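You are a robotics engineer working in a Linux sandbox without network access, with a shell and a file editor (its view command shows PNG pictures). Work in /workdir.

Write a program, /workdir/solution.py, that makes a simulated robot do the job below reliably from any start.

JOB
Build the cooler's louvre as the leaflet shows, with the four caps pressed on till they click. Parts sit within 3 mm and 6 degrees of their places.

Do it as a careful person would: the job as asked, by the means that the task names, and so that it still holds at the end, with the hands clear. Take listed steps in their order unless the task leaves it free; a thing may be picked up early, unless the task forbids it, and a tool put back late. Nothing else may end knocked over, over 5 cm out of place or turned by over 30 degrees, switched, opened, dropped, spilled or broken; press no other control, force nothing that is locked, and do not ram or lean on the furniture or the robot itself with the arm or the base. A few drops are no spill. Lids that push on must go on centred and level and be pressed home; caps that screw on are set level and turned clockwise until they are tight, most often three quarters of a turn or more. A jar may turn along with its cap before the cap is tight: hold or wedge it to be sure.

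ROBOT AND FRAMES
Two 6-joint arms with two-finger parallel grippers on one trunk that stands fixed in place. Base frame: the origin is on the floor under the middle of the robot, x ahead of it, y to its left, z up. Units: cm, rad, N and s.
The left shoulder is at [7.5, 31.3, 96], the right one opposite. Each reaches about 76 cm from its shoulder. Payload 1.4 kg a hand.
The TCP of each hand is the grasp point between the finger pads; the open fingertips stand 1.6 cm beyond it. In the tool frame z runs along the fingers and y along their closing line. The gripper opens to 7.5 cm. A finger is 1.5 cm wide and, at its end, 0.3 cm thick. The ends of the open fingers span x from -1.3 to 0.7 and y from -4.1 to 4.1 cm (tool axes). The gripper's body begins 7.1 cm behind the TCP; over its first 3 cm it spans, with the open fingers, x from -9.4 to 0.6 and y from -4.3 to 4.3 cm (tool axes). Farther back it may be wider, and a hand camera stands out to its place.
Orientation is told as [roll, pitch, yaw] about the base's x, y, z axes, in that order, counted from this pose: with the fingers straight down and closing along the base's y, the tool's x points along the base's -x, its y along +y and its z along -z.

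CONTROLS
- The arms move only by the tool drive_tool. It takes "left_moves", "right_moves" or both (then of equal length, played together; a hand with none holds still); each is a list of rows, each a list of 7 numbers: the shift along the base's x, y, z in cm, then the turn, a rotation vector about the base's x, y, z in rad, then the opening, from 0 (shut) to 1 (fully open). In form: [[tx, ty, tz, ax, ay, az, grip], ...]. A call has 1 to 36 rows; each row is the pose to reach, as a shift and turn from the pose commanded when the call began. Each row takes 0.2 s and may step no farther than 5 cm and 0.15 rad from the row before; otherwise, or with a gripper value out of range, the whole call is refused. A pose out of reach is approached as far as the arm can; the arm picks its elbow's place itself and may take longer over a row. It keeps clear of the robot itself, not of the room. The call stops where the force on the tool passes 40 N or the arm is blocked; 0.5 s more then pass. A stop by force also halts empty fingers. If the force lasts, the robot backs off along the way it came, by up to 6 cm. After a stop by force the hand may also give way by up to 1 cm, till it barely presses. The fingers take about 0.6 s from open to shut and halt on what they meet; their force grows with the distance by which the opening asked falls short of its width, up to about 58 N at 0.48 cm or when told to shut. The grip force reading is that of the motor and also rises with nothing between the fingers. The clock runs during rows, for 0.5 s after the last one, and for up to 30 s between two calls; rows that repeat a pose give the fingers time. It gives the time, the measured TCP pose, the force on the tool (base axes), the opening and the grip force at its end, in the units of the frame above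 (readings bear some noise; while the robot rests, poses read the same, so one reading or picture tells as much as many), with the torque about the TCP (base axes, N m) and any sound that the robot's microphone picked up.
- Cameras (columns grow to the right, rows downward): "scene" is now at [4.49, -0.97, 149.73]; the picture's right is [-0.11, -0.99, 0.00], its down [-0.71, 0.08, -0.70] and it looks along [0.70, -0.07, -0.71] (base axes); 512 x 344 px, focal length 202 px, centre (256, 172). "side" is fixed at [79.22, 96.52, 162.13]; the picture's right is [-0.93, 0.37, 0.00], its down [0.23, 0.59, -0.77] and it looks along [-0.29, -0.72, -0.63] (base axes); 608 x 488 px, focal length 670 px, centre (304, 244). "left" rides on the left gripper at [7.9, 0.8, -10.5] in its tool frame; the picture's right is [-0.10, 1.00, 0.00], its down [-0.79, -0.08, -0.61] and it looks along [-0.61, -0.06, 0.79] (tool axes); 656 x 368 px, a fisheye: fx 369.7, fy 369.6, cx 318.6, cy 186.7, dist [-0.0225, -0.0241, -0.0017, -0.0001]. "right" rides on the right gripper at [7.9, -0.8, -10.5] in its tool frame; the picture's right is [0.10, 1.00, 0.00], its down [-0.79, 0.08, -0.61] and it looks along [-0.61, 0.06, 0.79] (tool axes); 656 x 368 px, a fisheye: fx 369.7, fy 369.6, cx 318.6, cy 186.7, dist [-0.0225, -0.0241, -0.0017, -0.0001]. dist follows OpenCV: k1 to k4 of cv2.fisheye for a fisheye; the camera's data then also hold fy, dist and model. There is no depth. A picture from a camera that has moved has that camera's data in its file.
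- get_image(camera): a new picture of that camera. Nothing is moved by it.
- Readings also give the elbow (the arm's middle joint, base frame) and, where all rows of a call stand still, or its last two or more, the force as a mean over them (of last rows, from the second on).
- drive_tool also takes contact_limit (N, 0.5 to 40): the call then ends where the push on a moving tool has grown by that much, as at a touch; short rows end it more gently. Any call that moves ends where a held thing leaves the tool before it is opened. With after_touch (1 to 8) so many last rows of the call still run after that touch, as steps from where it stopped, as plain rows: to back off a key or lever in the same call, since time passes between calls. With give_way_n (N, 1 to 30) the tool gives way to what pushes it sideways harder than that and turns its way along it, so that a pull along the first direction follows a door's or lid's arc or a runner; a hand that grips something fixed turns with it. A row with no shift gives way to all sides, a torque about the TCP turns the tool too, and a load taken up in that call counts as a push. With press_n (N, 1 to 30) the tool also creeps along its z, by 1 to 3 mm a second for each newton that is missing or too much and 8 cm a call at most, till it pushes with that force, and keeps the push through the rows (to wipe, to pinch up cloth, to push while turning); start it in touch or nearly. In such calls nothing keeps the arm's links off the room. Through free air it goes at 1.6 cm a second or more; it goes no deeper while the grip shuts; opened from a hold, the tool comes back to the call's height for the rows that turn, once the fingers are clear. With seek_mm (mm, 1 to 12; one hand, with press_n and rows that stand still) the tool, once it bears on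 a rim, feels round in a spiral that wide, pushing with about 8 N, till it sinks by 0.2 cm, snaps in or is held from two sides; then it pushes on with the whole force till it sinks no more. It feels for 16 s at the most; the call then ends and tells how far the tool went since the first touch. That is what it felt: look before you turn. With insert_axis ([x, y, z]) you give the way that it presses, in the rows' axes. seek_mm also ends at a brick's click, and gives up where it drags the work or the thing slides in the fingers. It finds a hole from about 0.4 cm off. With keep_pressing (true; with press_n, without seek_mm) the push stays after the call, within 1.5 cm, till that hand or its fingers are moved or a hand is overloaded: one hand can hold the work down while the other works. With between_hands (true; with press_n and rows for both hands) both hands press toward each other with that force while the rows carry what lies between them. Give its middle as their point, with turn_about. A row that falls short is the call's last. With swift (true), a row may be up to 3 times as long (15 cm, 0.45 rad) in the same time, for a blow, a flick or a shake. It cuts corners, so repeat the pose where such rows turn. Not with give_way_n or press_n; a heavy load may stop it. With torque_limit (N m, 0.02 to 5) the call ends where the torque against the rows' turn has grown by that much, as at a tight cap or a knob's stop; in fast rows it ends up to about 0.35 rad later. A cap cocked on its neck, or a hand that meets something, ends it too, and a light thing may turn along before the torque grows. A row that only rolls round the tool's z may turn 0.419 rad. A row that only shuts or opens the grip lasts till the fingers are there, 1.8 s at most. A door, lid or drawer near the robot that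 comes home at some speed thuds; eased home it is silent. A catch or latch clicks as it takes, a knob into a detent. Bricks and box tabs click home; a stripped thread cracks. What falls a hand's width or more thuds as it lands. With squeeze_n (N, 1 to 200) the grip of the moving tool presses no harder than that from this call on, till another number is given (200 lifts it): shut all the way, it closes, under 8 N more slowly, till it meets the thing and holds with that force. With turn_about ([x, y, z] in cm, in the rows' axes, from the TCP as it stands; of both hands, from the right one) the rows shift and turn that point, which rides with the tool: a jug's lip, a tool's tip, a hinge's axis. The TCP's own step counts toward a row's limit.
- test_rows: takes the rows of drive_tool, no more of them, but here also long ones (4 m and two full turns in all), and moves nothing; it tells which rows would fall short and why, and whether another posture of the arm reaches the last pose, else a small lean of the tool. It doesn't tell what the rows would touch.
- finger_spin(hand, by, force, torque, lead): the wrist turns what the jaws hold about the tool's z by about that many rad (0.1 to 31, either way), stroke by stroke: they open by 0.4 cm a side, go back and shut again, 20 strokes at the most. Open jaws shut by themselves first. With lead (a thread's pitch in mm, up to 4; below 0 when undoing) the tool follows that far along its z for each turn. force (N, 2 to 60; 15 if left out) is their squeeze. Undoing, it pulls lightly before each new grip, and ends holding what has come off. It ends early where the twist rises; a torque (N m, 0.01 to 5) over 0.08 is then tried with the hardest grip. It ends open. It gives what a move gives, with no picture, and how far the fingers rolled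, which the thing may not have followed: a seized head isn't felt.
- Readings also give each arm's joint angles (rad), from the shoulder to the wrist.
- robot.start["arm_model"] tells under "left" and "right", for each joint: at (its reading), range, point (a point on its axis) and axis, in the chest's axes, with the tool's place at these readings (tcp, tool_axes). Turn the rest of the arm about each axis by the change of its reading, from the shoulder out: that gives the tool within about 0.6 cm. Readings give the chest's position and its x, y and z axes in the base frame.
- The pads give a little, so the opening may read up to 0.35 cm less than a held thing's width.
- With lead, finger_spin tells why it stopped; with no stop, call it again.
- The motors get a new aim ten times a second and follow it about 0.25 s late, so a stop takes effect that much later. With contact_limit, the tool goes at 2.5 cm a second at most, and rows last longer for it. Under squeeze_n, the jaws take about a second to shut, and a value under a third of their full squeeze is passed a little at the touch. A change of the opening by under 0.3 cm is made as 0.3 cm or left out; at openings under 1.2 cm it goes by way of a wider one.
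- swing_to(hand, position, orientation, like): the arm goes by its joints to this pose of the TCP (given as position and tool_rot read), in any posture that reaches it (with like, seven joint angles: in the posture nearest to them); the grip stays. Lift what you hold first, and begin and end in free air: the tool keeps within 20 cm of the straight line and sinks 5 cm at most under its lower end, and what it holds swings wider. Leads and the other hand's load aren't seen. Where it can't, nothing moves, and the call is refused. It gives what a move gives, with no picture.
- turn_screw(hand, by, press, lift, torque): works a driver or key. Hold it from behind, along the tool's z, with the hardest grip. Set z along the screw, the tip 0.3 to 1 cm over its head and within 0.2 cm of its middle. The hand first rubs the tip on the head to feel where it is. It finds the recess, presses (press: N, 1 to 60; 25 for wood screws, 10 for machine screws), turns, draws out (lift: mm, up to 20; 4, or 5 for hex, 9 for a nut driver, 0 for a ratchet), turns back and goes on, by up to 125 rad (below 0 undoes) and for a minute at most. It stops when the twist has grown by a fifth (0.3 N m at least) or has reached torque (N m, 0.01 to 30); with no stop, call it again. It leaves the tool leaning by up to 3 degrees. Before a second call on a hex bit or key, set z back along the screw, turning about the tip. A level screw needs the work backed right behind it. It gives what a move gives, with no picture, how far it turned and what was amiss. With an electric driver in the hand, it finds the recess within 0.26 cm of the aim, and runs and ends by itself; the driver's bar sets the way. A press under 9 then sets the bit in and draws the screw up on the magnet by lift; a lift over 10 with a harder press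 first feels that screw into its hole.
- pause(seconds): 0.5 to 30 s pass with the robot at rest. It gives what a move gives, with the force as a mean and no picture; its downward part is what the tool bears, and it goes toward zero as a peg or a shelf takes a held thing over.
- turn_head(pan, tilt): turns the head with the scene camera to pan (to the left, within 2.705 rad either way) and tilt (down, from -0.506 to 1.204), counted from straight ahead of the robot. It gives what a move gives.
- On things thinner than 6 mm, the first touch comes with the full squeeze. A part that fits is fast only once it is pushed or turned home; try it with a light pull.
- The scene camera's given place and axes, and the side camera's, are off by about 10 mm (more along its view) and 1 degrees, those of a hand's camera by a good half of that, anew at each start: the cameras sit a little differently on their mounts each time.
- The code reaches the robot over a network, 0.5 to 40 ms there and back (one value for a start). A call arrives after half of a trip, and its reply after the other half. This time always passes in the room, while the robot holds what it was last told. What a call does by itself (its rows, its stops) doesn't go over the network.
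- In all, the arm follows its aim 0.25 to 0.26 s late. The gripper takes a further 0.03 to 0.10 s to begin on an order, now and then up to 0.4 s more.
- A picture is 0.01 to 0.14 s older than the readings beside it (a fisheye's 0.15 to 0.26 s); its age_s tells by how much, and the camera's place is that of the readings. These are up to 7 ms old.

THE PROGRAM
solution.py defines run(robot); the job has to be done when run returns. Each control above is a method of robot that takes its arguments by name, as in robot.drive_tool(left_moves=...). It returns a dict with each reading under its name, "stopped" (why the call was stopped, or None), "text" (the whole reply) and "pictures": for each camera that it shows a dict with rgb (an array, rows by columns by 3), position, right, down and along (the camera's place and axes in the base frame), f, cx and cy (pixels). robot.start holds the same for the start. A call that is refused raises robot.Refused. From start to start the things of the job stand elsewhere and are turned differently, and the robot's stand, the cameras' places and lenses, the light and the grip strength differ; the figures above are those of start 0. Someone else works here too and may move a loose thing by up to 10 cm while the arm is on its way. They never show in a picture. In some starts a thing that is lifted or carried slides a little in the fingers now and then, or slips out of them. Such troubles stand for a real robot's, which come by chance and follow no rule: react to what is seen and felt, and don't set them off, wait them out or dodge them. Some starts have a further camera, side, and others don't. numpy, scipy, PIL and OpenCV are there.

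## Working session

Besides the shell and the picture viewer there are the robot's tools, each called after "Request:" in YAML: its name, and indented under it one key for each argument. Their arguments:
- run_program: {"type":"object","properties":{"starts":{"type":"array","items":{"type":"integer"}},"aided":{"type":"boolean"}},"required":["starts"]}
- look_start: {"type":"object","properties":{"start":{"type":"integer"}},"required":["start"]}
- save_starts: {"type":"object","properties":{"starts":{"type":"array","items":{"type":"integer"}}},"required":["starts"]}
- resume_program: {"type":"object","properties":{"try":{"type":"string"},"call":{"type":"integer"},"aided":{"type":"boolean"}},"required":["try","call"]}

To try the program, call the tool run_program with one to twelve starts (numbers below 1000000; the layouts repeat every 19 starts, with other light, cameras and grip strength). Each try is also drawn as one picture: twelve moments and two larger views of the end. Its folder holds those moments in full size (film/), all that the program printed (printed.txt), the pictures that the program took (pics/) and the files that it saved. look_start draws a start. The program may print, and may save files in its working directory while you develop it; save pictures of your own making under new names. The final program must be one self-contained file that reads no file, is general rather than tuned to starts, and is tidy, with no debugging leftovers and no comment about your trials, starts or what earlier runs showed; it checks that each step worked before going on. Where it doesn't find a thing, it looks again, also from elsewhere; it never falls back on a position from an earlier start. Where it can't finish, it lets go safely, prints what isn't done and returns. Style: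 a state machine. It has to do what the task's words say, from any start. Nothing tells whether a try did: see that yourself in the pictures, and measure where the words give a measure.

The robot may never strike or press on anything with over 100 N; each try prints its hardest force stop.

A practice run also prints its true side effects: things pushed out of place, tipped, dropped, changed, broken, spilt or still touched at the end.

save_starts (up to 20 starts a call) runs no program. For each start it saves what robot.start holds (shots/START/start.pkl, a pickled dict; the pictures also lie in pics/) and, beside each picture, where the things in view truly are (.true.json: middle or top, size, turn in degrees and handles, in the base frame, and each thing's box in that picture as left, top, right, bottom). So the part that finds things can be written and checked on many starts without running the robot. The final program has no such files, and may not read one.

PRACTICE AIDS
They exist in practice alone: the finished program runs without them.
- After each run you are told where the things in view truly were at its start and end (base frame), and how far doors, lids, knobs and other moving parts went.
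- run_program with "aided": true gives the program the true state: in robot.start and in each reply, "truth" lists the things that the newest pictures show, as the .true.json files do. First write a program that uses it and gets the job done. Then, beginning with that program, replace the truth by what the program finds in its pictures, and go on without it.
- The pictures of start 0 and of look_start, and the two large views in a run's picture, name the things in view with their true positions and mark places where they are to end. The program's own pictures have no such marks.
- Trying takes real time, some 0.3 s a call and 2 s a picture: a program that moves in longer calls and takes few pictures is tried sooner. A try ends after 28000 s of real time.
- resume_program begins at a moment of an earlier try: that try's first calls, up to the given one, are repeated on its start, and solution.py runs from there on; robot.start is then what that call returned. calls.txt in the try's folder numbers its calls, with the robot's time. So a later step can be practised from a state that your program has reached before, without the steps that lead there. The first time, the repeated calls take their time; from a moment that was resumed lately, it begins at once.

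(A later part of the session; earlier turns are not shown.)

```bash
cd /workdir && cat src/g_hand.py src/k_skills.py
```

```text
# ---------------------------------------------------------------- an arm with its gripper and camera

RUN_UP = np.array([0.022, 0.03, 0.024, -0.034, -0.034, 0.026])       # more than friction and backlash take up
# A way's last rows: the share of the run-up still to go, and the share of the descent made.
ENDING = np.array([[1, 1, 0.65, 0.35, 0.15, 0.04, 0, 0, 0, 0, 0, 0], [0, 0, 0, 0, 0.1, 0.25, 0.45, 0.65, 0.8, 0.92, 1, 1]])
STIFFNESS = np.array([80.0, 80.0, 80.0, 15.0, 15.0, 15.0])           # N m per radian


class Trouble(Exception):
    """A step did not work."""


class Lost(Trouble):
    """A thing is not where it was thought to be."""

    def __init__(self, thing, what):
        super().__init__(f"the {thing.kind.name} {what}")
        self.thing = thing


def off_trunk(T):
    """The room between the hand's camera and the robot's trunk, for poses of the tool as they are read."""
    return TRUNK.distance(apply(T, CAMERA[None]).reshape(-1, 3)).reshape(T.shape[:-2]) - 2.3


class ArmModel:
    """How the true arms depart from their readings, learnt from sightings of the frame.

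    For each arm: six joint offsets, two sags and a shift; for both: the trunk's shift and turn."""

    MEAN = [0, 0.003, -0.015, 0.02, 0, 0, 0.008, 0.003, 0, 0, 0]
    SIGMA = [0.015, 0.012, 0.02, 0.03, 0.03, 0.06, 0.008, 0.01, 0.25, 0.25, 0.25]
    PLAY = np.array([0.15, 0.15, 0.15, 0.008, 0.008, 0.008])         # what the model leaves over

    def __init__(self):
        self.x = np.r_[self.MEAN, self.MEAN, np.zeros(4)]
        self.doubt = np.diag(np.r_[self.SIGMA, self.SIGMA, 4, 4, 2, 0.06] ** 2)

    @staticmethod
    def _terms(side, joints, x):
        own = x[:11] if side == "left" else x[11:22]
        lean = np.sin(np.cumsum(joints[..., 1:4], -1))
        offsets = own[:6] + 0 * joints
        offsets[..., 1] += own[6] * (lean @ [1.0, 0.7, 0.2] - 1.2)
        offsets[..., 3] += own[7] * lean[..., 2]
        return offsets, level(x[22:25] + own[8:], x[25])

    def pose_at(self, side, joints, x=None):
        """The tool's true poses for these readings of the joints."""
        offsets, trunk = self._terms(side, joints, self.x if x is None else x)
        return trunk @ forward(side, joints + offsets)

    def bones(self, side, joints):
        offsets, trunk = self._terms(side, joints, self.x)
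        return apply(trunk, skeleton(side, joints + offsets))

    def joints_for(self, side, T):
        """The joints' readings for true poses, and the room to spare in cm (negative out of reach)."""
        joints, spare = inverse(side, inv(self._terms(side, np.zeros(6), self.x)[1]) @ T)
        joints = joints - self._terms(side, joints, self.x)[0]
        room = np.minimum(joints - LOWEST, HIGHEST - joints)[..., [0, 1, 3, 4, 5]].min(-1)
        return joints, np.min([spare, 25 * (room - 0.04), off_trunk(forward(side, joints)) - 0.8], axis=0)

    def learn(self, side, joints, T, covariance):
        """Takes in that the tool truly stood at T at these readings."""
        x = self.x
        for _ in range(2):
            back = inv(self.pose_at(side, joints, x))
            rates = np.array([step_of(back @ self.pose_at(side, joints, x + 1e-5 * e)) for e in np.eye(len(x))]).T / 1e-5
            spread = rates @ self.doubt @ rates.T + covariance + np.diag(self.PLAY ** 2)
            gain = self.doubt @ rates.T @ np.linalg.inv(spread)
            x = self.x + gain @ (step_of(back @ T) + rates @ (x - self.x))
        self.x = x
        self.doubt += np.diag((0.02 * np.r_[self.SIGMA, self.SIGMA, np.zeros(4)]) ** 2) - gain @ rates @ self.doubt


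def gripper_sights(picture, T, width):
    """A gripper as things that hide, with T the tool's pose in the camera's axes."""
    fingers = [Sight(picture, shape, T @ pose(EY * s * width / 2), False, 0.1) for s, shape in zip(SIDES, FINGER_SHAPES)]
    return fingers + [Sight(picture, CARRIAGE_SHAPE, T, False, 0.1)]


class View:
    """A picture with the joints, the tool's pose and the opening that go with it."""

    def __init__(self, hand, data):
        self.hand, self.picture = hand, Picture(data)
        self.joints, self.tool, self.width = hand.joints, hand.T, hand.width
        self._free = None

    @property
    def camera(self):
        return self.tool @ self.hand.mount

    def gripper(self):
        """The camera's own gripper, as things that hide."""
        return gripper_sights(self.picture, inv(self.hand.mount), self.width)

    def free(self, pixels):
        """Whether pixels lie in the picture and beside the gripper."""
        if self._free is None:
            size = self.picture.size
            rays = 30 * self.picture.rays(grid(np.arange(2, size[1], 4), np.arange(2, size[0], 4))[:, ::-1])
            self._free = np.float32(~np.any([s.hides(rays, 0.2) for s in self.gripper()], 0)).reshape(size[::-1] // 4)
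        return (self.picture.sample(self._free, (pixels - 2) / 4) > 0.99) & self.picture.inside(pixels)


class Hand:
    """T is the tool's true pose as best known; aim is the pose that the robot was last told;
    clicked: whether the last catch that was heard took, rather than let go."""

    def __init__(self, robot, side, model):
        self.robot, self.side, self.model = robot, side, model
        self.residual, self.lag = np.eye(4), np.zeros(6)
        self.opening, self.load, self.parked, self.clicked = FULL, None, False, False
        self.take(robot.start)
        self.aim = self.read
        data = robot.start["pictures"][side]
        axes = Rotation.from_matrix(np.transpose([data["right"], data["down"], data["along"]])).as_matrix()
        self.mount = inv(self.read) @ pose(data["position"], axes)
        self.first_view = View(self, data)

    def take(self, reply):
        def reading(name):
            return np.array(reply[f"{self.side}_{name}"])

        self.reply = reply
        self.read = pose(reading("position"), Rotation.from_euler("xyz", reading("tool_rot")).as_matrix() @ DOWN)
        self.joints = inverse(self.side, self.read)[0]
        self.width = float(reading("width"))
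        self.force = reading("mean force" if f"{self.side}_mean force" in reply else "wrist_force")  #D
        for sound in re.findall("snap|click|pop", str(reply.get("heard"))):
            self.clicked = sound != "pop"

    # ------------------------------------------------------------ readings against truth

    def pose_at(self, joints):
        return self.model.pose_at(self.side, joints)

    def joints_for(self, T):
        return self.model.joints_for(self.side, T)

    @property
    def T(self):
        return self.pose_at(self.joints) @ self.residual

    def calibrate(self, views):
        """Finds the camera's place on the hand from the fingers' edges."""
        wires = [finger_edges(view.width) for view in views]

        def scene(x):
            return [Sight(view.picture, wire, inv(self.mount @ nudge(x))) for view, wire in zip(views, wires)]

        x = np.zeros(6)
        for steps, blur in ((((1.6, 0.16), (1.2, 0.12), (2.4, 0.4)), 3.0), (((0.3, 0.05), (0.2, 0.04), (0.6, 0.15)), 0.8)):
            offsets = grid(*(span(*s) for s in steps), [0], [0], [0])
            x = x + offsets[np.argmax(search(scene, x, offsets, blur))]
        fit = Fit(scene, [0.6, 0.6, 1.0, 0.008, 0.008, 0.008], x, reaches=(6, 5, 4, 3, 2, 2))
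        if fit.quality > 0.35:
            self.mount = self.mount @ nudge(fit.x)
        return fit.quality

    # ------------------------------------------------------------ pictures

    def view(self):
        return View(self, self.robot.get_image(camera=self.side)["pictures"][self.side])

    # ------------------------------------------------------------ moving

    def play(self, rows, openings=None, **options):
        """Sends poses as rows; False if the robot stopped short."""
        openings = np.broadcast_to(self.opening if openings is None else openings, len(rows))
        for first in range(0, len(rows), 36):
            part = slice(first, first + 36)
            moves = [[*change(self.aim, T).tolist(), float(w / FULL)] for T, w in zip(rows[part], openings[part])]
            self.take(self.robot.drive_tool(**{f"{self.side}_moves": moves}, **options))
            self.aim, self.opening = rows[part][-1], float(openings[part][-1])
            if self.reply["stopped"] or "out of reach" in self.reply["text"]:
                note("STOP", self.side, self.reply["stopped"], self.reply["text"][:150])  #D
                self.aim = self.read
                if self.load and "left the tool" in str(self.reply["stopped"]):
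                    raise Lost(self.load, "slipped out of the fingers")
                return False
        return True

    def _aim_for(self, T):
        """The joints to ask for, so that the tool truly comes to rest at T."""
        read = forward(self.side, self.joints_for(T @ inv(self.residual))[0])
        return np.clip(inverse(self.side, changed(read, self.lag), 0.13)[0], LOWEST + 0.01, HIGHEST - 0.01)

    def _rows(self, stations, pace):
        """Rows from the present aim through joint stations, easing in and out, pace cm a row at most."""
        stations = np.vstack([inverse(self.side, self.aim)[0], stations])
        dense = np.vstack([np.linspace(a, b, 12, endpoint=False) for a, b in zip(stations, stations[1:])] + [stations[-1]])
        T = forward(self.side, dense)
        steps = np.maximum(np.linalg.norm(np.diff(T[:, :3, 3], axis=0), axis=1),
                           25 * np.linalg.norm(np.diff(T[:, :3, :3], axis=0), axis=(1, 2))) + 1e-6
        way = np.r_[0, np.cumsum(steps)]
        count = int(way[-1] / pace) + 1
        speed = np.minimum(1, (np.minimum(np.arange(count + 2), np.arange(count + 2)[::-1]) + 1) / 2.5)
        marks = np.cumsum(speed) / speed.sum() * way[-1]
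        return np.array([np.interp(marks, way, column) for column in dense.T]).T

    def settle(self, T, via=(), opening=None, drop=0.0):
        """Goes to T by way of joint stations, the last `drop` cm straight down. Every joint ends its way in
        the same sense each time, so that friction and backlash leave the same lag, which is allowed for.
        An arm that is blocked goes back the way it came."""
        top, goal = self._aim_for(shifted(T, drop * EZ)), self._aim_for(T)
        if drop and self.T[2, 3] < T[2, 3] + drop - 0.3:
            via = [top]
        behind, down = ENDING[:, :None if drop else 7]
        ending = np.clip(top - np.outer(behind, RUN_UP) + np.outer(down, goal - top), LOWEST + 0.005, HIGHEST - 0.005)
        way = np.vstack([self.joints, self._rows([*via, ending[0]], 4.0), ending[1:]])
        done = self.play(forward(self.side, way[1:]), opening)
        if not done and (self.reply["stopped"] or "would meet" in self.reply["text"]):
            reached = np.argmin(np.linalg.norm(way - self.joints, axis=1))
            self.play(forward(self.side, self._rows(way[max(reached - 1, 0)::-1], 3.0)))
        lag = change(self.read, self.aim)
        if done and np.linalg.norm(lag[:3]) < 1.6:
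            news = lag - self.lag
            self.lag = self.lag + news * (1.0 if np.linalg.norm(news[:3]) > 0.45 else 0.45)
        return done

    def home(self, T, points, tolerance, drop):
        """Settles at T again and again, till the readings put the points (tool axes) close enough."""
        for attempt in range(8):
            self.settle(T, drop=drop)
            miss = np.abs(apply(self.T, points) - apply(T, points)).max(0)
            if miss[:2].max() < tolerance * (1 + attempt / 8) and miss[2] < 0.18:
                break
        note("home", attempt + 1, miss)  #D

    def press(self, force):
        """Asks each joint for as much more as it gives under that downward force (N)."""
        joints = inverse(self.side, self.aim)[0]
        more = jacobian(self.side, self.joints)[:, 2] * -force / 100 / STIFFNESS
        count = int(abs(force) / 2.5) + 1
        return self.play(forward(self.side, joints + np.outer(np.minimum(np.arange(1, count + 3) / count, 1), more)))

    def slide(self, T, pace=0.5, opening=None):
        """Goes to T in a straight line."""
        start = self.aim
        step = change(start, forward(self.side, self._aim_for(T)))
        count = int(max(np.linalg.norm(step[:3]), 30 * np.linalg.norm(step[3:])) / pace) + 1
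        return self.play([changed(start, step * min(1, k / count)) for k in range(1, count + 2)], opening)

    def follow(self, T):
        """Goes straight to T in short steps, each allowing for the lag that the last one left; False if it is held up."""
        start, step = self.T, change(self.T, T)
        count = int(np.linalg.norm(step[:3]) / 0.7) + 1
        for k in range(1, count + 1):
            if not self.slide(changed(start, step * k / count), 0.3) or np.linalg.norm(change(self.read, self.aim)[:3]) > 2.5:
                return False
            self.lag = change(self.read, self.aim)
        return True

    def grip(self, opening, **options):
        return self.play([self.aim] * 2, opening, **options)


# ---------------------------------------------------------------- skills

LOOKOUTS = [(-20, 42, 102, 25), (-5, 27, 99, 0), (15, 44, 102, 27), (28, 34, 103, 12)]
MORE_LOOKOUTS = [(45, 30, 99, 0), (28, 51, 94, 24), (-5, 50, 95, 20), (-40, 34, 103, 12)]
SQUEEZE, LIFT = 30, 4.0


def travel(world, hand, T, opening=None):
    """Takes a hand to T round what is in its way; the other arm makes room if need be."""
    via, other = [], world.other(hand)
    if hand.joints_for(T)[1] < -1.5:
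        raise Trouble(f"the {hand.side} hand can't reach its place")
    if world.bench:
        width = hand.width if hand.load else max(hand.width, opening or 0)
        via, short = route(world, hand, T, width)
        near = arms_apart(hand, hand.joints_for(T)[0][None], width, other, other.joints)[0] < 6
        if (near or short > 0.5) and not other.load and not other.parked:
            park(world, other)
            via, short = route(world, hand, T, width)
        if short > 0.3: note("route short", hand.side, short)  #D
    if np.linalg.norm(change(hand.T, T)[:3]) > 12:
        hand.residual = np.eye(4)
    hand.parked = False
    return hand.settle(T, via, opening)


def park(world, hand):
    if not hand.parked:
        hand.parked = True
        hand.settle(lookout(hand, *PARKING), route(world, hand, lookout(hand, *PARKING), hand.width)[0])
        hand.residual = np.eye(4)


def look(world, hands, loose, wide=1.0):
    seen = Observation(world, [hand.view() for hand in hands], loose, wide=wide)
    note_look(seen)  #D
    return seen


def watch(world, hand, points, work=None):
    """Takes a hand to where it sees the points well; False if there is no such place."""
    place = watching_pose(world, hand, points, work)
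    if place is not None and np.abs(change(hand.T, place)).max() > 1e-6:
        travel(world, hand, place, FULL)
    return place is not None


def locate(world, hands, thing):
    """Looks where exactly a thing lies; what it stands in has gone along with it. False if it is not seen."""
    before = thing.T
    for sigma in (AT_REST, ASKEW):
        seen = look(world, hands, {thing: sigma})
        if seen.shows(thing):
            break
    else:
        return False
    seen.adopt()
    if thing.kind is VANE:              # the fingers will set it upright, about its pins or its foot
        pivot = PIN if FRAME.distance(apply(inv(world.frame.T), thing.T[None, :3, 3]))[0] < 1.3 else 0.45
        thing.T = thing.T @ pose(pivot * EZ, about(1, np.arcsin(thing.T[2, 0]))) @ pose(-pivot * EZ)
    for other in world.things:
        if other is not thing and isinstance(thing.place, Thing) and thing.place in (other, other.place):
            other.T = shifted(other.T, (thing.T - before)[:3, 3] * [1, 1, 0])
    return True


def eyes_on(world, hand, thing):
    """Takes both hands to where they see a thing well; gives those that do."""
    points = apply(thing.T, thing.kind.sight_points)
    return [h for h in (hand, world.other(hand)) if watch(world, h, points)] or [hand]


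def take(world, move):
    """Grips a thing where it is seen to be, and lifts it."""
    hand, thing, grip, handling = move.hand, move.thing, move.grip, HANDLING[move.thing.kind]

    def grasp(rise):
        return thing.T @ grip.T @ pose(rise * grip.way)

    def off(rise):
        shift, angles = np.split(change(hand.T, grasp(rise)), 2)
        return np.r_[np.maximum(np.abs(shift @ thing.T[:3, :3]) - handling.slack * thing.kind.axis, 0), np.abs(angles)]

    thing.T = thing.T @ move.taken
    blind = thing.misses or thing.kind is CAP and hidden(world, hand, grasp(handling.above), thing)
    if blind and not locate(world, eyes_on(world, hand, thing), thing):
        raise Lost(thing, "is not where it was")
    travel(world, hand, grasp(handling.above + 2.5), grip.opening)
    for attempt in range(7):
        seen = not (blind and thing.kind is CAP and hidden(world, hand, hand.T, thing)) and locate(world, [hand], thing)
        if not (seen or attempt):
            if not blind:
                raise Trouble(f"the {thing.kind.name} does not show under the hand")
            look(world, [hand], {}, 0.4).adopt()
        miss = off(handling.above) / (1 + attempt / 4)
        note("take", hand.side, thing.kind.name, change(hand.T, grasp(handling.above)))  #D
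        if miss[:2].max() < 0.12 and miss[2] < 0.35 and miss[3:].max() < 0.02:
            hand.slide(grasp(-grip.dip))
            note("down", change(hand.T, grasp(0)), hand.force)  #D
            if np.linalg.norm(off(0)[:3]) < 0.45 + 0.05 * attempt:
                break
            hand.slide(grasp(handling.above + 1), 0.8)
        hand.home(grasp(handling.above), np.zeros((1, 3)), 0.08, 1.0)
    else:
        raise Trouble(f"the fingers can't get at the {thing.kind.name}")
    hand.grip(0.0, squeeze_n=SQUEEZE)
    note("shut", hand.width, hand.reply[hand.side + "_grip_force"], change(hand.T, grasp(0)))  #D
    if not grip.width - min(0.45, 0.7 * grip.width) < hand.width < grip.opening - 0.35:
        hand.grip(grip.opening)
        hand.slide(grasp(handling.above + 2), 0.8)
        raise Trouble(f"the fingers missed the {thing.kind.name}")
    move.origin = Place(thing.kind, thing.T)
    thing.held_by(hand)
    thing.place, hand.clicked = None, False
    centre(thing, grip)
    hand.slide(shifted(hand.T, LIFT * EZ), 0.8)


def centre(thing, grip):
    """Reckons with the fingers' having brought the thing between them into line."""
    middle = thing.kind.hull.mean(0)
    if thing.kind is CAP and thing.hand.width < grip.width + 0.05:
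        askew = np.cross(thing.grip[:3, 2], unit(thing.grip[:3, 2] * [1, 0, 1]))
        thing.grip = thing.grip @ pose(middle) @ pose(rot=turn(askew @ thing.grip[:3, :3])) @ pose(-middle)
    thing.grip = shifted(thing.grip, -EY * apply(thing.grip, middle)[1])


def check_hold(move):
    if move.hand.width < move.grip.width - min(0.6, 0.7 * move.grip.width):
        raise Lost(move.thing, "slipped out of the fingers")


def behold(world, hands, move):
    """Finds how a held thing sits in the fingers, and where."""
    thing = move.thing
    check_hold(move)
    for scale in (1, 4):
        seen = look(world, hands, {thing: (CAP_IN_HAND if thing.kind is CAP and scale == 1 else IN_HAND) * scale}, scale ** 0.3)
        if seen.shows(thing):
            seen.adopt()
            return
    note("NOT SHOWN")  #D
    seen.adopt([])


def misses(thing, T):
    marks = HANDLING[thing.kind].marks
    return apply(thing.T, marks) - apply(T, marks)


def bring(world, move):
    """Carries a held thing over its place, with the other hand watching; gives its goal and the hands that see it."""
    hand, thing, place, handling = move.hand, move.thing, move.place, HANDLING[move.thing.kind]
    grip = copy.copy(move.grip)
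    grip.T = inv(thing.grip)
    costs, turned = stances(world, hand, thing.kind, place.T, [grip], [], place)
    if not np.isfinite(costs[0]):
        turned = stances(world, hand, thing.kind, place.T, [move.grip], [], place)[1]
    goal, hands, watcher = place.T @ turned[0], [hand], world.other(hand)
    work = np.array([shifted(goal, rise * EZ) @ grip.T for rise in (handling.entry, 0, 4.2, 7)])
    travel(world, hand, work[2])
    if watch(world, watcher, apply(goal, thing.kind.sight_points) + handling.entry * EZ, work):
        hands.append(watcher)
    behold(world, hands, move)
    return goal, hands


def sweep(world, move, stroke):
    """Pushes a cap along its lane with the end of the held strip, and looks after each stage whether it came along."""
    hand, strip, cap, along = move.hand, move.thing, stroke.cap, stroke.lane[:3, 0]

    def strip_at(ahead, rise=0.0):
        return pose(cap.T[:3, 3] + ahead * along + rise * EZ, stroke.lane[:3, :3]) @ stroke.plough

    def go(ahead, rise=0.0):
        return hand.follow(strip_at(ahead, rise) @ inv(strip.grip))

    def sees_cap(doubt):
        check_hold(move)
        seen = look(world, hands, {strip: IN_HAND, cap: AT_REST * [doubt, doubt, 1, 1, 1, 1]}, 1.5)
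        seen.adopt([thing for thing in (strip, cap) if seen.shows(thing)])
        cap.T = world.resting(CAP, cap.T[:3, 3], 0.0)
        note("sweep cap", apply(inv(stroke.lane), cap.T[:3, 3]), seen.shows(cap), "tip", apply(inv(stroke.lane) @ strip.T @ inv(stroke.plough), np.zeros(3)), seen.shows(strip), hand.force)  #D
        return seen.shows(cap)

    lag, hands, watcher = hand.lag, [hand], world.other(hand)
    strips = np.array([strip_at(ahead, rise) for rise in (0, LIFT) for ahead in (-RUN_IN, stroke.length)])
    travel(world, hand, strips[2] @ inv(strip.grip))
    points = np.vstack([apply(stroke.lane, grid(np.linspace(0, stroke.length, 4), SIDES, [0.3, 1.5])),
                        *(apply(T, STRIP.shape.core[::3]) for T in strips[:2])])
    if watch(world, watcher, points[points[:, 2] < world.table + 7], strips @ inv(strip.grip)):
        hands.append(watcher)
    for rise in (1.5, 0.0):
        sees_cap(1)
        go(-RUN_IN, rise)
    sees_cap(1)
    for stage in range(int(stroke.length / 2.5) + 2):
        ahead = min(stroke.length - (cap.T - stroke.lane)[:3, 3] @ along, 2.5)
        if ahead < 0.4 or not go(ahead):
            break
        cap.T = expected = shifted(cap.T, ahead * along)
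        if sees_cap(2.5) and np.linalg.norm((cap.T - expected)[:3, 3]) > 1.0:
            break
    hand.follow(shifted(hand.T, 0.3 * EZ - 0.6 * along))
    hand.lag = lag
    hand.slide(shifted(hand.T, LIFT * EZ), 0.8)
    if not (sees_cap(1) or watcher not in hands or hidden(world, watcher, watcher.T, cap) or sees_cap(4)):
        raise Lost(cap, "is not where it was swept to")


def line_up(world, hands, move, T):
    """Brings a held thing to T, from above, by looking and correcting."""
    thing, handling = move.thing, HANDLING[move.thing.kind]
    tolerance = handling.tolerance if move.place.seat else 0.2
    for attempt in range(4):
        move.hand.home(T @ inv(thing.grip), apply(thing.grip, handling.marks), tolerance, handling.drop)
        behold(world, hands, move)
        miss = np.abs(misses(thing, T)).max(0)
        note("line", thing.kind.name, step_of(inv(T) @ thing.T), thing.hand.force)  #D
        if miss[:2].max() < tolerance * (1.5 + attempt / 3) and miss[2] < 0.25:
            return


def lower(thing, T):
    """Lowers a held thing to T in short steps; False as soon as it is held up."""
    height = thing.T[2, 3] - T[2, 3]
    while height > 0:
        height = max(0.0, height - 0.95)
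        thing.hand.slide(shifted(T, height * EZ) @ inv(thing.grip), 0.25)
        note("lower", height, step_of(inv(T) @ thing.T), thing.hand.force)  #D
        if misses(thing, T)[:, 2].max() > height + 0.4:
            return False
    return True


def set_in(world, hands, move, goal):
    """Lowers a held thing into its place, trying again wherever it is held up."""
    thing, handling = move.thing, HANDLING[move.thing.kind]
    release = shifted(goal, (move.grip.release if move.place.seat else -0.15) * EZ)
    for attempt in range(10):
        aside = 0.03 * max(attempt - 2, 0) * np.array([np.cos(2.4 * attempt), np.sin(2.4 * attempt), 0])
        line_up(world, hands, move, shifted(goal, handling.entry * EZ + aside))
        lowered = lower(thing, shifted(release, aside))
        behold(world, hands, move)
        miss = np.abs(misses(thing, release)).max(0)
        note("IN" if lowered else "HELD UP", step_of(inv(goal) @ thing.T), thing.hand.force)  #D
        if miss.max() < (0.42 if move.place.seat else 1.2):
            return
    raise Trouble(f"the {thing.kind.name} does not go in")


def press_home(hand):
    """Presses down harder and harder till there is a click, then eases off the same way."""
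    force = 0
    while force < 40 and not hand.clicked:
        force += 5
        hand.press(5)
        note("press", force, hand.T[:3, 3], hand.force, hand.reply.get("heard"))  #D
    hand.press(min(4 - force, 0))
    note("eased", hand.T[:3, 3], hand.force, hand.reply.get("heard"))  #D


def let_go(move):
    hand, thing = move.hand, move.thing
    thing.held_by(None)
    hand.grip(max(hand.width, move.grip.width) + 1.2)
    hand.slide(hand.T @ pose((HANDLING[thing.kind].above + 2.5) * move.grip.way), 0.8)


def put_down(world, move):
    """Lowers a held thing straight down till something bears it, and lets go."""
    thing = move.thing
    lower(thing, shifted(thing.T, (world.table - apply(thing.T, thing.kind.hull)[:, 2].min()) * EZ))
    let_go(move)


def check_place(world, hands, thing, goal, tolerance):
    """Looks whether a thing that was let go sits at its goal; in doubt, again from other places."""
    def sits():
        rests = HANDLING[thing.kind].marks + (PIN * EZ if thing.kind is VANE else 0)
        note("LEFT", thing.kind.name, step_of(inv(goal) @ thing.T))  #D
        return (np.abs(apply(thing.T, rests) - apply(goal, rests)) < tolerance).all()

    thing.T = goal
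    seen = look(world, hands, {thing: IN_HAND * [1, 1, 2, 1, 1, 1]})
    if seen.shows(thing):
        seen.adopt()
        if sits():
            return True
    if not locate(world, eyes_on(world, hands[0], thing), thing):
        raise Lost(thing, "is not where it was put")
    return sits()
```

```bash
cd /workdir && cat src/j_plan.py src/j_sweep.py
```

```text
# ---------------------------------------------------------------- keeping clear

def finger_points():
    depths = np.r_[np.arange(1.6, -2.6, -0.5), np.arange(-3.0, -6.1, -0.6)]
    backs, thicks = (np.interp(-depths, -FINGER[:, 0], FINGER[:, k]) for k in (1, 2))
    return np.vstack([np.vstack([grid(np.linspace(back, FRONT, int((FRONT - back) / (0.7 if z > -3 else 1.4)) + 2), [0, thick], [z]),
                                 grid([FRONT], np.arange(0.6, thick, 0.6), [z])])
                      for z, back, thick in zip(depths, backs, thicks)])


FINGER_POINTS = finger_points()
CARRIAGE_POINTS = np.vstack([grid([FRONT], span(4.2, 0.7), [-5.9, -6.6, -7.3, -8.0]), grid([-0.3], span(4.2, 0.7), [-5.9])])
BODY_BALLS = np.vstack([grid(np.linspace(-8.6, -0.2, 5), np.linspace(-3.5, 3.5, 5), [-7.9, -9.4], [1.0]),
                        grid([-9.3, 0.5], [-4.2, 4.2], [-7.2], [0.2]), grid([-4.4], [0], [-12, -15, -18], [4.0]),
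                        [(2.0, 0, -12.5, 1.5), (4.8, 0.4, -12.5, 1.5), (8.4, 0.8, -12.6, 1.85), (7.9, 0.8, -10.6, 1.0)]])
PARKING = (-25, 27, 99, 0)
FAR = 4.0                               # distances beyond this are all alike
EASY, HARD = 2.5, 4.0                   # costs of a grip


def hand_balls(hand, width, loaded=False):
    """Balls (middle and radius, in the tool's axes) that make up a hand, and its load."""
    points = [(FINGER_POINTS + EY * width / 2) * [1, s, 1] for s in SIDES] + [CARRIAGE_POINTS]
    if loaded and hand.load:
        points.append(apply(hand.load.grip, hand.load.kind.skin))
    body = BODY_BALLS * [1, 1 if hand.side == "left" else -1, 1, 1]
    return np.vstack([body, np.pad(np.vstack(points), ((0, 0), (0, 1)))])


def clearance(world, tools, balls, skip=(), sunk=0.0):
    """For each pose of the tool, the least distance from its balls to the table (as if sunk) and what stands on it."""
    points, radii = apply(tools, balls[:, :3]), balls[:, 3]
    apart = np.minimum(points[..., 2] - world.table + sunk, world.bench.off_leaflet(points, world.table))
    for thing in world.things:
        if not thing.hand and thing not in skip:
            local, hull = apply(inv(thing.T), points), thing.kind.hull
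            near = np.maximum(hull[0] - local, local - hull[-1]).max(-1) - radii < FAR
            if near.any():
                apart[near] = np.minimum(apart[near], thing.kind.distance(local[near]))
    return np.minimum((apart - radii).min(-1), FAR)


def arm_balls(hand, joints, width):
    """Middles and radii of balls along a whole arm, for each row of joints."""
    balls = hand_balls(hand, width, True)
    balls = np.vstack([balls[:len(BODY_BALLS)], balls[len(BODY_BALLS)::5]])
    bones = hand.model.bones(hand.side, joints)
    along = np.concatenate([np.linspace(bones[:, k], bones[:, k + 1], n, axis=1) for k, n in enumerate((5, 7, 3))], 1)
    return np.concatenate([along, apply(hand.pose_at(joints), balls[:, :3])], 1), np.r_[np.full(15, 4.5), balls[:, 3]]


def arms_apart(hand, joints, width, other, other_joints):
    """For each row of joints, the distance to the other arm in any of its postures."""
    points, radii = arm_balls(hand, joints, width)
    others, other_radii = arm_balls(other, np.atleast_2d(other_joints), other.width)
    gaps = cdist(points.reshape(-1, 3), others.reshape(-1, 3)) - np.tile(other_radii, len(others))
    return (gaps.min(1).reshape(len(joints), -1) - radii).min(1)


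def lookout(hand, heading, radius, height, tilt):
    """A pose by its heading (positive toward the other arm), radius, height and outward tilt."""
    rot = about(2, heading * DEG * (1 if hand.side == "right" else -1))
    T = pose(BASES[hand.side] * [1, 1, 0] + rot @ [radius, 0, height], rot @ about(1, -tilt * DEG) @ DOWN)
    return hand.pose_at(inverse(hand.side, T)[0])


def route(world, hand, T, width):
    """Joint stations by which a hand gets to T with the most room, and by how much that room falls short."""
    def raised(T, rise, back):
        inward = unit((BASES[hand.side] - T[:3, 3]) * [1, 1, 0])
        return np.clip(hand.joints_for(shifted(T, rise * EZ + back * inward))[0], LOWEST + [0, 0, 0.3, 0.1, 0.1, 0.1], HIGHEST - 0.1)

    other, balls = world.other(hand), hand_balls(hand, width, True)
    start, goal = hand.T, hand.joints_for(T)[0]
    detours = [[]] + [[raised(end, rise, back) for end in ends]
                      for rise, back in ((4, 0), (8, 1), (13, 3), (8, 10), (16, 12)) for ends in ([T], [start], [start, T])]
    aside = hand.joints_for(lookout(hand, *PARKING))[0]
    detours += [[aside], [raised(start, 8, 10), aside, raised(T, 8, 10)]]
    best = -np.inf, []
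    for via in detours:
        stations = np.array([hand.joints, *via, goal])
        joints = np.vstack([np.linspace(a, b, int(np.abs(b - a) @ [22, 22, 14, 9, 9, 6]) + 2) for a, b in zip(stations, stations[1:])])
        tools = hand.pose_at(joints)
        room = np.min([clearance(world, tools, balls), arms_apart(hand, joints, width, other, other.joints) - 3.5,
                       off_trunk(forward(hand.side, joints))], axis=0)
        wanted = [room[k] - 0.3 + 0.25 * np.linalg.norm(tools[:, :3, 3] - tools[k, :3, 3], axis=1) for k in (0, -1)]
        spare = (room - np.minimum(np.minimum(*wanted), 2.5)).min()
        if spare > best[0] + 0.05:
            best = spare, via
        if spare >= 0:
            break
    return best[1], -best[0]


# ---------------------------------------------------------------- grips

class Grip:
    """A way to hold a thing: T is the tool's pose in its axes, with the fingers' lowest point at `tip`.

    width: the width held; opening: the opening on the way there; release: how high over its seat it is let go;
    way: the tool's shift, in its own axes, for each cm that it rises from the grip, at a slant from the vertical;
    dip: how much lower it aims as the fingers shut."""

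    def __init__(self, tip, yaw, lean, tilt, width, opening, cost, release=0.0, slant=0.0, dip=0.0):
        rot = about(1, -tilt * DEG) @ DOWN
        ends = np.array([(FRONT, 0, 1.6), (-0.6, 0, 1.6), (-1.3, 0, 1.3)]) @ rot.T
        place = [-(rot @ [tilt / 85, 0, 1.6])[0], 0, -ends[:, 2].min()]
        self.T = pose(tip, about(2, yaw * DEG) @ about(0, lean * DEG)) @ pose(place, rot)
        self.width, self.opening, self.cost = width, opening, cost
        self.release, self.lean, self.dip = release, lean, dip
        self.way = self.T[:3, :3].T @ about(2, yaw * DEG) @ [0, -np.tan(slant * DEG), 1]


def turns(count):
    return np.array([level((0, 0, 0), 2 * np.pi * k / count) for k in range(count)])


def leaning_cap_grip(lean, tilt):
    """For a cap at the end of the arm's reach: one fingertip on the table beside it, the other high on its wall."""
    sin, cos = np.sin(abs(lean) * DEG), np.cos(lean * DEG)
    opening = 1.95 * cos + 1.4 * sin + 0.35
    tip = (0.12, -np.sign(lean) * (1.15 - opening / 2 * cos), 0.22 + opening / 2 * sin)
    return Grip(tip, 0, lean, tilt, 1.6, opening, 3 + (lean / 10) ** 2, dip=0.55)


class Handling:
    """How a kind of thing is held and set in.

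    alike: the turns that leave it the same; above: how high over a grip the fingertips are free of it;
    entry: how high over its seat it is lined up; drop: how far it comes straight down to there;
    marks: its points that have to meet the seat, within the tolerance; slack: how far along it a grip may be off."""

    def __init__(self, grips, alike, above, entry, drop, marks, tolerance, slack=0.0):
        self.grips, self.alike, self.above, self.entry, self.drop = grips, alike, above, entry, drop
        self.marks, self.tolerance, self.slack = np.array(marks, float), tolerance, slack


HANDLING = {
    VANE: Handling([Grip((0, -back, 1.5), 90, 0, tilt, 0.3, 2.0, abs(tilt - 25) / 25 + abs(back - 2.6) / 2)
                    for back in (2.6, 3.6, -2.6) for tilt in range(-10, 51, 5)],
                   turns(2), 2.6, 2.7, 1.5, [(0, s * 6.6, 0) for s in SIDES], 0.06, slack=0.5),
    LINK_BAR: Handling([Grip((0, 0.2, 2.8), 90, 0, tilt, 1.9, 3.6, abs(tilt - 25) / 25) for tilt in range(-10, 51, 5)],
                       turns(2), 2.4, 1.1, 2.6, [(s * 9.8, 0, 0) for s in SIDES], 0.04),
    STRIP: Handling([Grip((x, 0, 0.25), 0, 0, tilt, 1.4, 3.0, abs(tilt) / 40 + abs(x) / 4, 0.5)
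                     for x in span(5.6, 1.4) for tilt in range(-30, 31, 10)] +
                    [Grip((x, s * 0.41, -0.09), 0, s * 35, tilt, 1.72, 2.7, 0.8 + abs(tilt) / 30 + abs(x) / 4, 1.2, s * 27, 0.15)
                     for x in span(5.6, 1.4) for s in SIDES for tilt in range(-30, 31, 10)],
                    np.vstack([turns(2), turns(2) @ pose(EZ, about(0, np.pi))]), 2.0, 2.5, 1.0, [(s * POST, 0, 0) for s in SIDES], 0.04, slack=0.2),
    CAP: Handling([Grip((0, 0, 0.45 + tilt / 250), 0, 0, tilt, 1.6, 3.2, abs(tilt - 20) / 25, 0.6)
                   for tilt in (*range(0, 50, 5), 48, 51, 54)] +
                  [leaning_cap_grip(s * lean, tilt) for s in SIDES for lean in (10, 20) for tilt in range(42, 61, 2)],
                  turns(72), 1.8, 1.5, 1.0, [(0, 0, 0)], 0.035)}


class Place:
    """Where a thing can be set down: one of the frame's seats, or a spot to leave it for a while."""

    def __init__(self, kind, T, seat=False):
        self.kind, self.T, self.seat = kind, T, seat


def stances(world, hand, kind, T, grips, skip, putting=None):
    """For each grip of a thing at T, to be taken or put there: the cost (inf where it can't be had) and its best turn."""
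    alike = HANDLING[kind].alike
    costs = np.full((len(grips), len(alike)), np.inf)
    for grip, cost in zip(grips, costs):
        seating = putting is not None and putting.seat
        if kind is CAP and grip.lean and seating:
            continue
        tools = shifted(T @ alike @ grip.T, seating * grip.release * EZ)
        joints, room = hand.joints_for(tools)
        room = np.minimum(room, hand.joints_for(shifted(tools, 5 * EZ))[1] + 0.3)
        reaching = 2 * ramp(room, 3.0, 0.4) ** 2 + 4 * ramp(room, 0.7, 0.15) + 0.3 * (joints[:, 4:] ** 2).sum(1)
        able = np.nonzero(room > 0.15)[0]
        able = able[::len(able) // 20 + 1]
        if len(able):
            balls = hand_balls(hand, grip.opening if putting is None else grip.width + 0.9)
            free = np.minimum(*(clearance(world, shifted(tools[able], rise * EZ), balls, skip) for rise in (0, 1.5)))
            cost[able] = np.where(free > 0.1, reaching[able] + 2 * ramp(free, 1.0, 0.1) ** 2, np.inf)
    return costs.min(1), alike[costs.argmin(1)]


class Move:
    """A hand takes a thing, turned by `taken` to suit the arm, with a grip, and carries it to a place."""

    def __init__(self, cost, hand, thing, grip, taken, place, sweeps=False):
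        self.cost, self.hand, self.thing, self.grip, self.taken, self.place = cost, hand, thing, grip, taken, place
        self.sweeps, self.origin = sweeps, None


class Planner:
    """Finds the cheapest way to bring one of some things to a place, at once or by way of a spot."""

    def __init__(self, world, shunned):
        self.world, self.shunned, self.known = world, shunned, {}

    def stances(self, hand, what, putting=False):
        """`what` is a thing or a place."""
        key = hand, what, putting
            grips = HANDLING[what.kind].grips
            self.known[key] = stances(self.world, hand, what.kind, what.T, grips, [what], what if putting else None)

    def costs(self, hand, kind):
        return np.array([grip.cost + 1.5 * self.shunned.count((hand, grip)) for grip in HANDLING[kind].grips])

    def direct(self, thing, place):
        grips, moves = HANDLING[thing.kind].grips, []
        for hand in self.world.hands:
            taking, taken = self.stances(hand, thing)
            if np.isfinite(taking).any():
                costs = taking + self.stances(hand, place, True)[0] + self.costs(hand, thing.kind)
                n = np.argmin(costs)
                moves.append(Move(costs[n], hand, thing, grips[n], taken[n], place))
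        return cheapest(moves)

    def by_way_of(self, things, spots, place):
        """The first of two moves."""
        moves = []
        for spot in spots:
            first = cheapest([self.direct(thing, spot) for thing in things])
            second = first and self.direct(spot, place)
            if second:
                first.cost += second.cost + (0.3 if spot.seat else 2)
                moves.append(first)
        return cheapest(moves)

    def sweeping(self, cap):
        """A move that takes a loose strip, to sweep a cap with, and puts it back."""
        grips, ways, moves = HANDLING[STRIP].grips, lanes(self.world, cap), []
        for strip in self.world.all(STRIP):
            for hand in self.world.hands * (not strip.seated):
                taking, taken = self.stances(hand, strip)
                stroke = best_stroke(self.world, hand, strip, cap, ways, np.array([grip.T for grip in grips]), taking + self.costs(hand, STRIP))
                if stroke:
                    moves.append(Move(stroke.cost, hand, strip, grips[stroke.hold], taken[stroke.hold], Place(STRIP, strip.T), True))
                    moves[-1].stroke = stroke  #D
        return cheapest(moves)


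def cheapest(moves):
    return min((move for move in moves if move and np.isfinite(move.cost)), key=lambda move: move.cost, default=None)


def elbow_room(world, kind, T, skip=()):
    """How far a thing at T would stand from the table's edge and from all else."""
    points = apply(T, kind.skin)
    if kind is CAP:
        points = T[:3, 3] + 0.8 * (turns(16)[:, :3, 0] + EZ / 2)
    return min(on_map(world.bench.inside, points).min(), on_map(world.bench.leaflet, points).min(),
               *(t.kind.distance(apply(inv(t.T), points)).min() for t in world.things if not t.hand and t not in skip))


def rest_spots(world):
    return [Place(STRIP, rest.T @ pose([0, s * 2.7, STRIP.foot])) for rest in world.all(REST) for s in SIDES]


def table_spots(world, kind, most=14):
    """Free places on the table between the arms, the roomiest first and well apart."""
    rooms = {}
    for x, y, yaw in grid(np.arange(32, 62, 1.5), span(36, 2), [0] if kind is CAP else np.arange(4) * np.pi / 4):
        T = world.resting(kind, (x, y), yaw)
        room = elbow_room(world, kind, T)
        if room > 2.0:
            rooms[Place(kind, T)] = min(room, 5.0) - abs(y) / 15 - abs(x - 44) / 15
    spots = []
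    for spot in sorted(rooms, key=rooms.get, reverse=True):
        if len(spots) < most and all(np.linalg.norm(step_of(inv(spot.T) @ s.T) * [1, 1, 1, 6, 6, 6]) > 3.5 for s in spots):
            spots.append(spot)
    return spots


# ---------------------------------------------------------------- where to watch from

WATCH_TURNS = np.array([about(2, yaw * DEG) @ about(1, -tilt * DEG) @ about(2, roll * DEG) @ DOWN
                        for yaw, tilt, roll in grid(span(120, 15), np.arange(-20, 71, 10), span(90, 30))])
WATCH_BEARING = unit(np.array([-0.42, 0.0, 1.0]))       # in the tool's axes, between the picture's edge and the fingers


def sharpness(lines, axis, ends):
    """What cameras tell of a thing's place, by their lines of sight: much across its axis, less (ends) along it."""
    across = unit(np.cross(lines, axis))
    along = np.cross(unit(lines), across)
    outer = across[..., None] * across[..., None, :] + ends * along[..., None] * along[..., None, :]
    return outer / (lines ** 2).sum(-1)[..., None, None]


def hidden(world, hand, tool, thing):
    """Whether other things hide much of a thing from a hand's camera, with the tool at that pose."""
    eye, points = apply(tool, hand.mount[:3, 3]), apply(thing.T, thing.kind.shape.core)
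    return np.any([other.kind.shape.hides(apply(inv(other.T), eye), apply(inv(other.T), points), 0.1)
                   for other in world.things if other.kind.shape and other is not thing], 0).mean() > 0.3


def watching_pose(world, hand, points, work=None):
    """A pose from which a hand's camera sees the points well. If the other hand is to carry its load
    through the poses `work`: across that hand's line of sight, and clear of it."""
    middle, other = points.mean(0), world.other(hand)
    worker = work is not None and other
    busy = worker.joints_for(work)[0] if worker else other.joints
    tools = np.vstack([poses(middle - WATCH_TURNS @ (hand.mount[:3, 3] + distance * WATCH_BEARING), WATCH_TURNS)
                       for distance in (21, 25, 30, 36, 45, 55)] + [hand.T[None]])
    joints, room = hand.joints_for(tools)
    eyes = apply(tools, hand.mount[None, :3, 3])[:, 0]
    worth = ramp(unit(eyes - middle)[:, 2], 0.15, 0.4) * np.exp(-0.1 * (joints[:, 4:] ** 2).sum(1)) * (room > 1.0)
    hiding = [(FRAME.shape, world.frame.T)]
    if worker:
        axis = (work[0] @ worker.load.grip)[:3, :3] @ worker.load.kind.axis
        told = sharpness(middle - eyes, axis, 0.4) + sharpness(middle - apply(work[0], worker.mount[:3, 3]), axis, 0.04)
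        worth /= np.sqrt(np.diagonal(np.linalg.inv(told + 1e-7 * np.eye(3)), axis1=1, axis2=2) @ [1, 1, 0.3])
        hiding += [(shape, work[0] @ pose(EY * s * worker.width / 2)) for s, shape in zip(SIDES, FINGER_SHAPES)]
        hiding += [(CARRIAGE_SHAPE, work[0]), (BODY_SHAPE, work[0])]
    else:
        worth /= np.linalg.norm(middle - eyes, axis=1)
        hiding += [(t.kind.shape, t.T) for t in world.things
                   if t.kind in (STRIP, LINK_BAR) and t.kind.distance(apply(inv(t.T), middle[None]))[0] > 0.3]
    worth[-1] *= 1.15
    best, found, balls = 0.0, None, hand_balls(hand, FULL)
    for n in np.argsort(-worth)[:900]:
        if worth[n] <= best:
            break
        seen = apply(inv(tools[n] @ hand.mount), points)
        free = hand.first_view.free(hand.first_view.picture.project(seen)) & (seen[:, 2] > 1)
        free &= (world.bench.off_leaflet(np.linspace(eyes[n], points, 20, endpoint=False), world.table) > 0).all(0)
        for shape, place in hiding:
            free &= ~shape.hides(apply(inv(place), eyes[n]), apply(inv(place), points), 0.0)
        if worth[n] * free.mean() ** 1.5 > best and clearance(world, tools[n:n + 1], balls)[0] > 3 \
                and arms_apart(hand, joints[n:n + 1], FULL, other, busy)[0] > 8 and route(world, hand, tools[n], FULL)[1] < 0.3:
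            best, found = worth[n] * free.mean() ** 1.5, tools[n]
    return found


# ---------------------------------------------------------------- sweeping a cap to where it can be taken

RUN_IN, SKIM = 1.8, 0.35                # how far behind the cap a stroke begins, and how high over the table it goes


def plough(heading, slope, roll):
    """The pose of a sloping strip whose low end touches a cap at the origin to push it along x, and the width that pushes."""
    rot = about(2, heading * DEG) @ about(1, slope * DEG) @ about(0, roll * DEG)
    edges = grid(np.arange(13, 8, -0.1), [-0.7, 0.7], [0, 1]) @ rot.T
    floor = edges[:, 2].min() - SKIM
    low = edges[edges[:, 2] < floor + 1.5]
    return pose((-0.8 - low[:, 0].max(), -low[:, 1].mean(), -floor), rot), np.ptp(low[:, 1])


PLOUGHS, PLOUGH_WIDTHS = map(np.array, zip(*(
    (T @ end, width) for angles in (*grid([90, -90], [20, 30, 45, 60, 75], range(0, 360, 90)), *grid([0], [20, 35, 50, 70], [0, 180]))
    for T, width in [plough(*angles)] for end in turns(2))))
STRIP_BALLS = grid(span(13, 0.5), [-0.7, 0.7], [0, 1], [0])


def taking_cost(world, cap, T):
    """How hard it is for the better hand to take a cap that stands at T."""
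    grips = [grip for grip in HANDLING[CAP].grips if not grip.lean][3::2]
    return min((stances(world, hand, CAP, T, grips, [cap])[0] + [grip.cost for grip in grips]).min() for hand in world.hands)


def lanes(world, cap):
    """Straight free ways along which a cap gets to a better place: cost, start (with x along the way) and length."""
    found, wanted = [], min(elbow_room(world, CAP, cap.T, [cap]) - 0.15, 1.0)
    for heading in yaw_of(world.frame.T) + np.arange(24) * 15 * DEG:
        start, ways = level(cap.T[:3, 3], heading), []
        for length in np.arange(1.5, 20, 1.5):
            T = shifted(cap.T, length * start[:3, 0])
            if elbow_room(world, CAP, T, [cap]) < wanted or ways and min(ways)[0] < 1.3 + length / 10:
                break
            ways += [(taking_cost(world, cap, T) + length / 10, length)] * int(length > 2)
        found += [(cost, start, length) for cost, length in sorted(ways)[:2] if cost - length / 10 < EASY + 1]
    return sorted(found, key=lambda lane: lane[0])


class Stroke:
    """A strip, in the pose `plough` on a lane, pushes a cap along it by `length`; `hold` numbers the grip."""

    def __init__(self, cost, cap, lane, length, plough, hold):
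        self.cost, self.cap, self.lane, self.length, self.plough, self.hold = cost, cap, lane, length, plough, hold


def best_stroke(world, hand, strip, cap, lanes, holds, costs):
    """The best stroke along one of the lanes, with the tool at one of the poses `holds` in the strip's axes."""
    best, able, balls = None, np.nonzero(np.isfinite(costs))[0], hand_balls(hand, 1.7)
    for cost, lane, length in lanes * bool(len(able)):
        steps = np.linspace(-RUN_IN, length, int(length / 1.5) + 3)
        strips = np.array([lane @ pose(step * EX) for step in steps])[:, None] @ PLOUGHS
        free = clearance(world, strips, STRIP_BALLS, [strip, cap], FAR).min(0)
        tools = strips[:, :, None] @ holds[able]
        joints, room = hand.joints_for(np.array([shifted(tools[k], rise * EZ) for k in (0, -1) for rise in (0, LIFT)]))
        total = (3 * ramp(room, 4.0, 1.0) ** 2 + 0.3 * (joints[..., 4:] ** 2).sum(-1)).max(0) + cost + costs[able]
        total += np.linalg.norm(tools[0, ..., :3, 3] - cap.T[:3, 3], axis=-1) / 12
        total += (3 / PLOUGH_WIDTHS + 3 * ramp(free, 1.5, 0.3) ** 2)[:, None]
        total[(room.min(0) < 1.0) | (free < 0.3)[:, None]] = np.inf
        for n, k in np.transpose(np.unravel_index(np.argsort(total, axis=None)[:25], total.shape)):
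            if total[n, k] >= (best.cost if best else np.inf):
                break
            apart = clearance(world, tools[:, n, k], balls, [strip]).min()
            if apart > 0.8:
                best = cheapest([best, Stroke(total[n, k] + 3 * ramp(apart, 2.5, 0.8) ** 2, cap, lane, length, PLOUGHS[n], able[k])])
    return best
```

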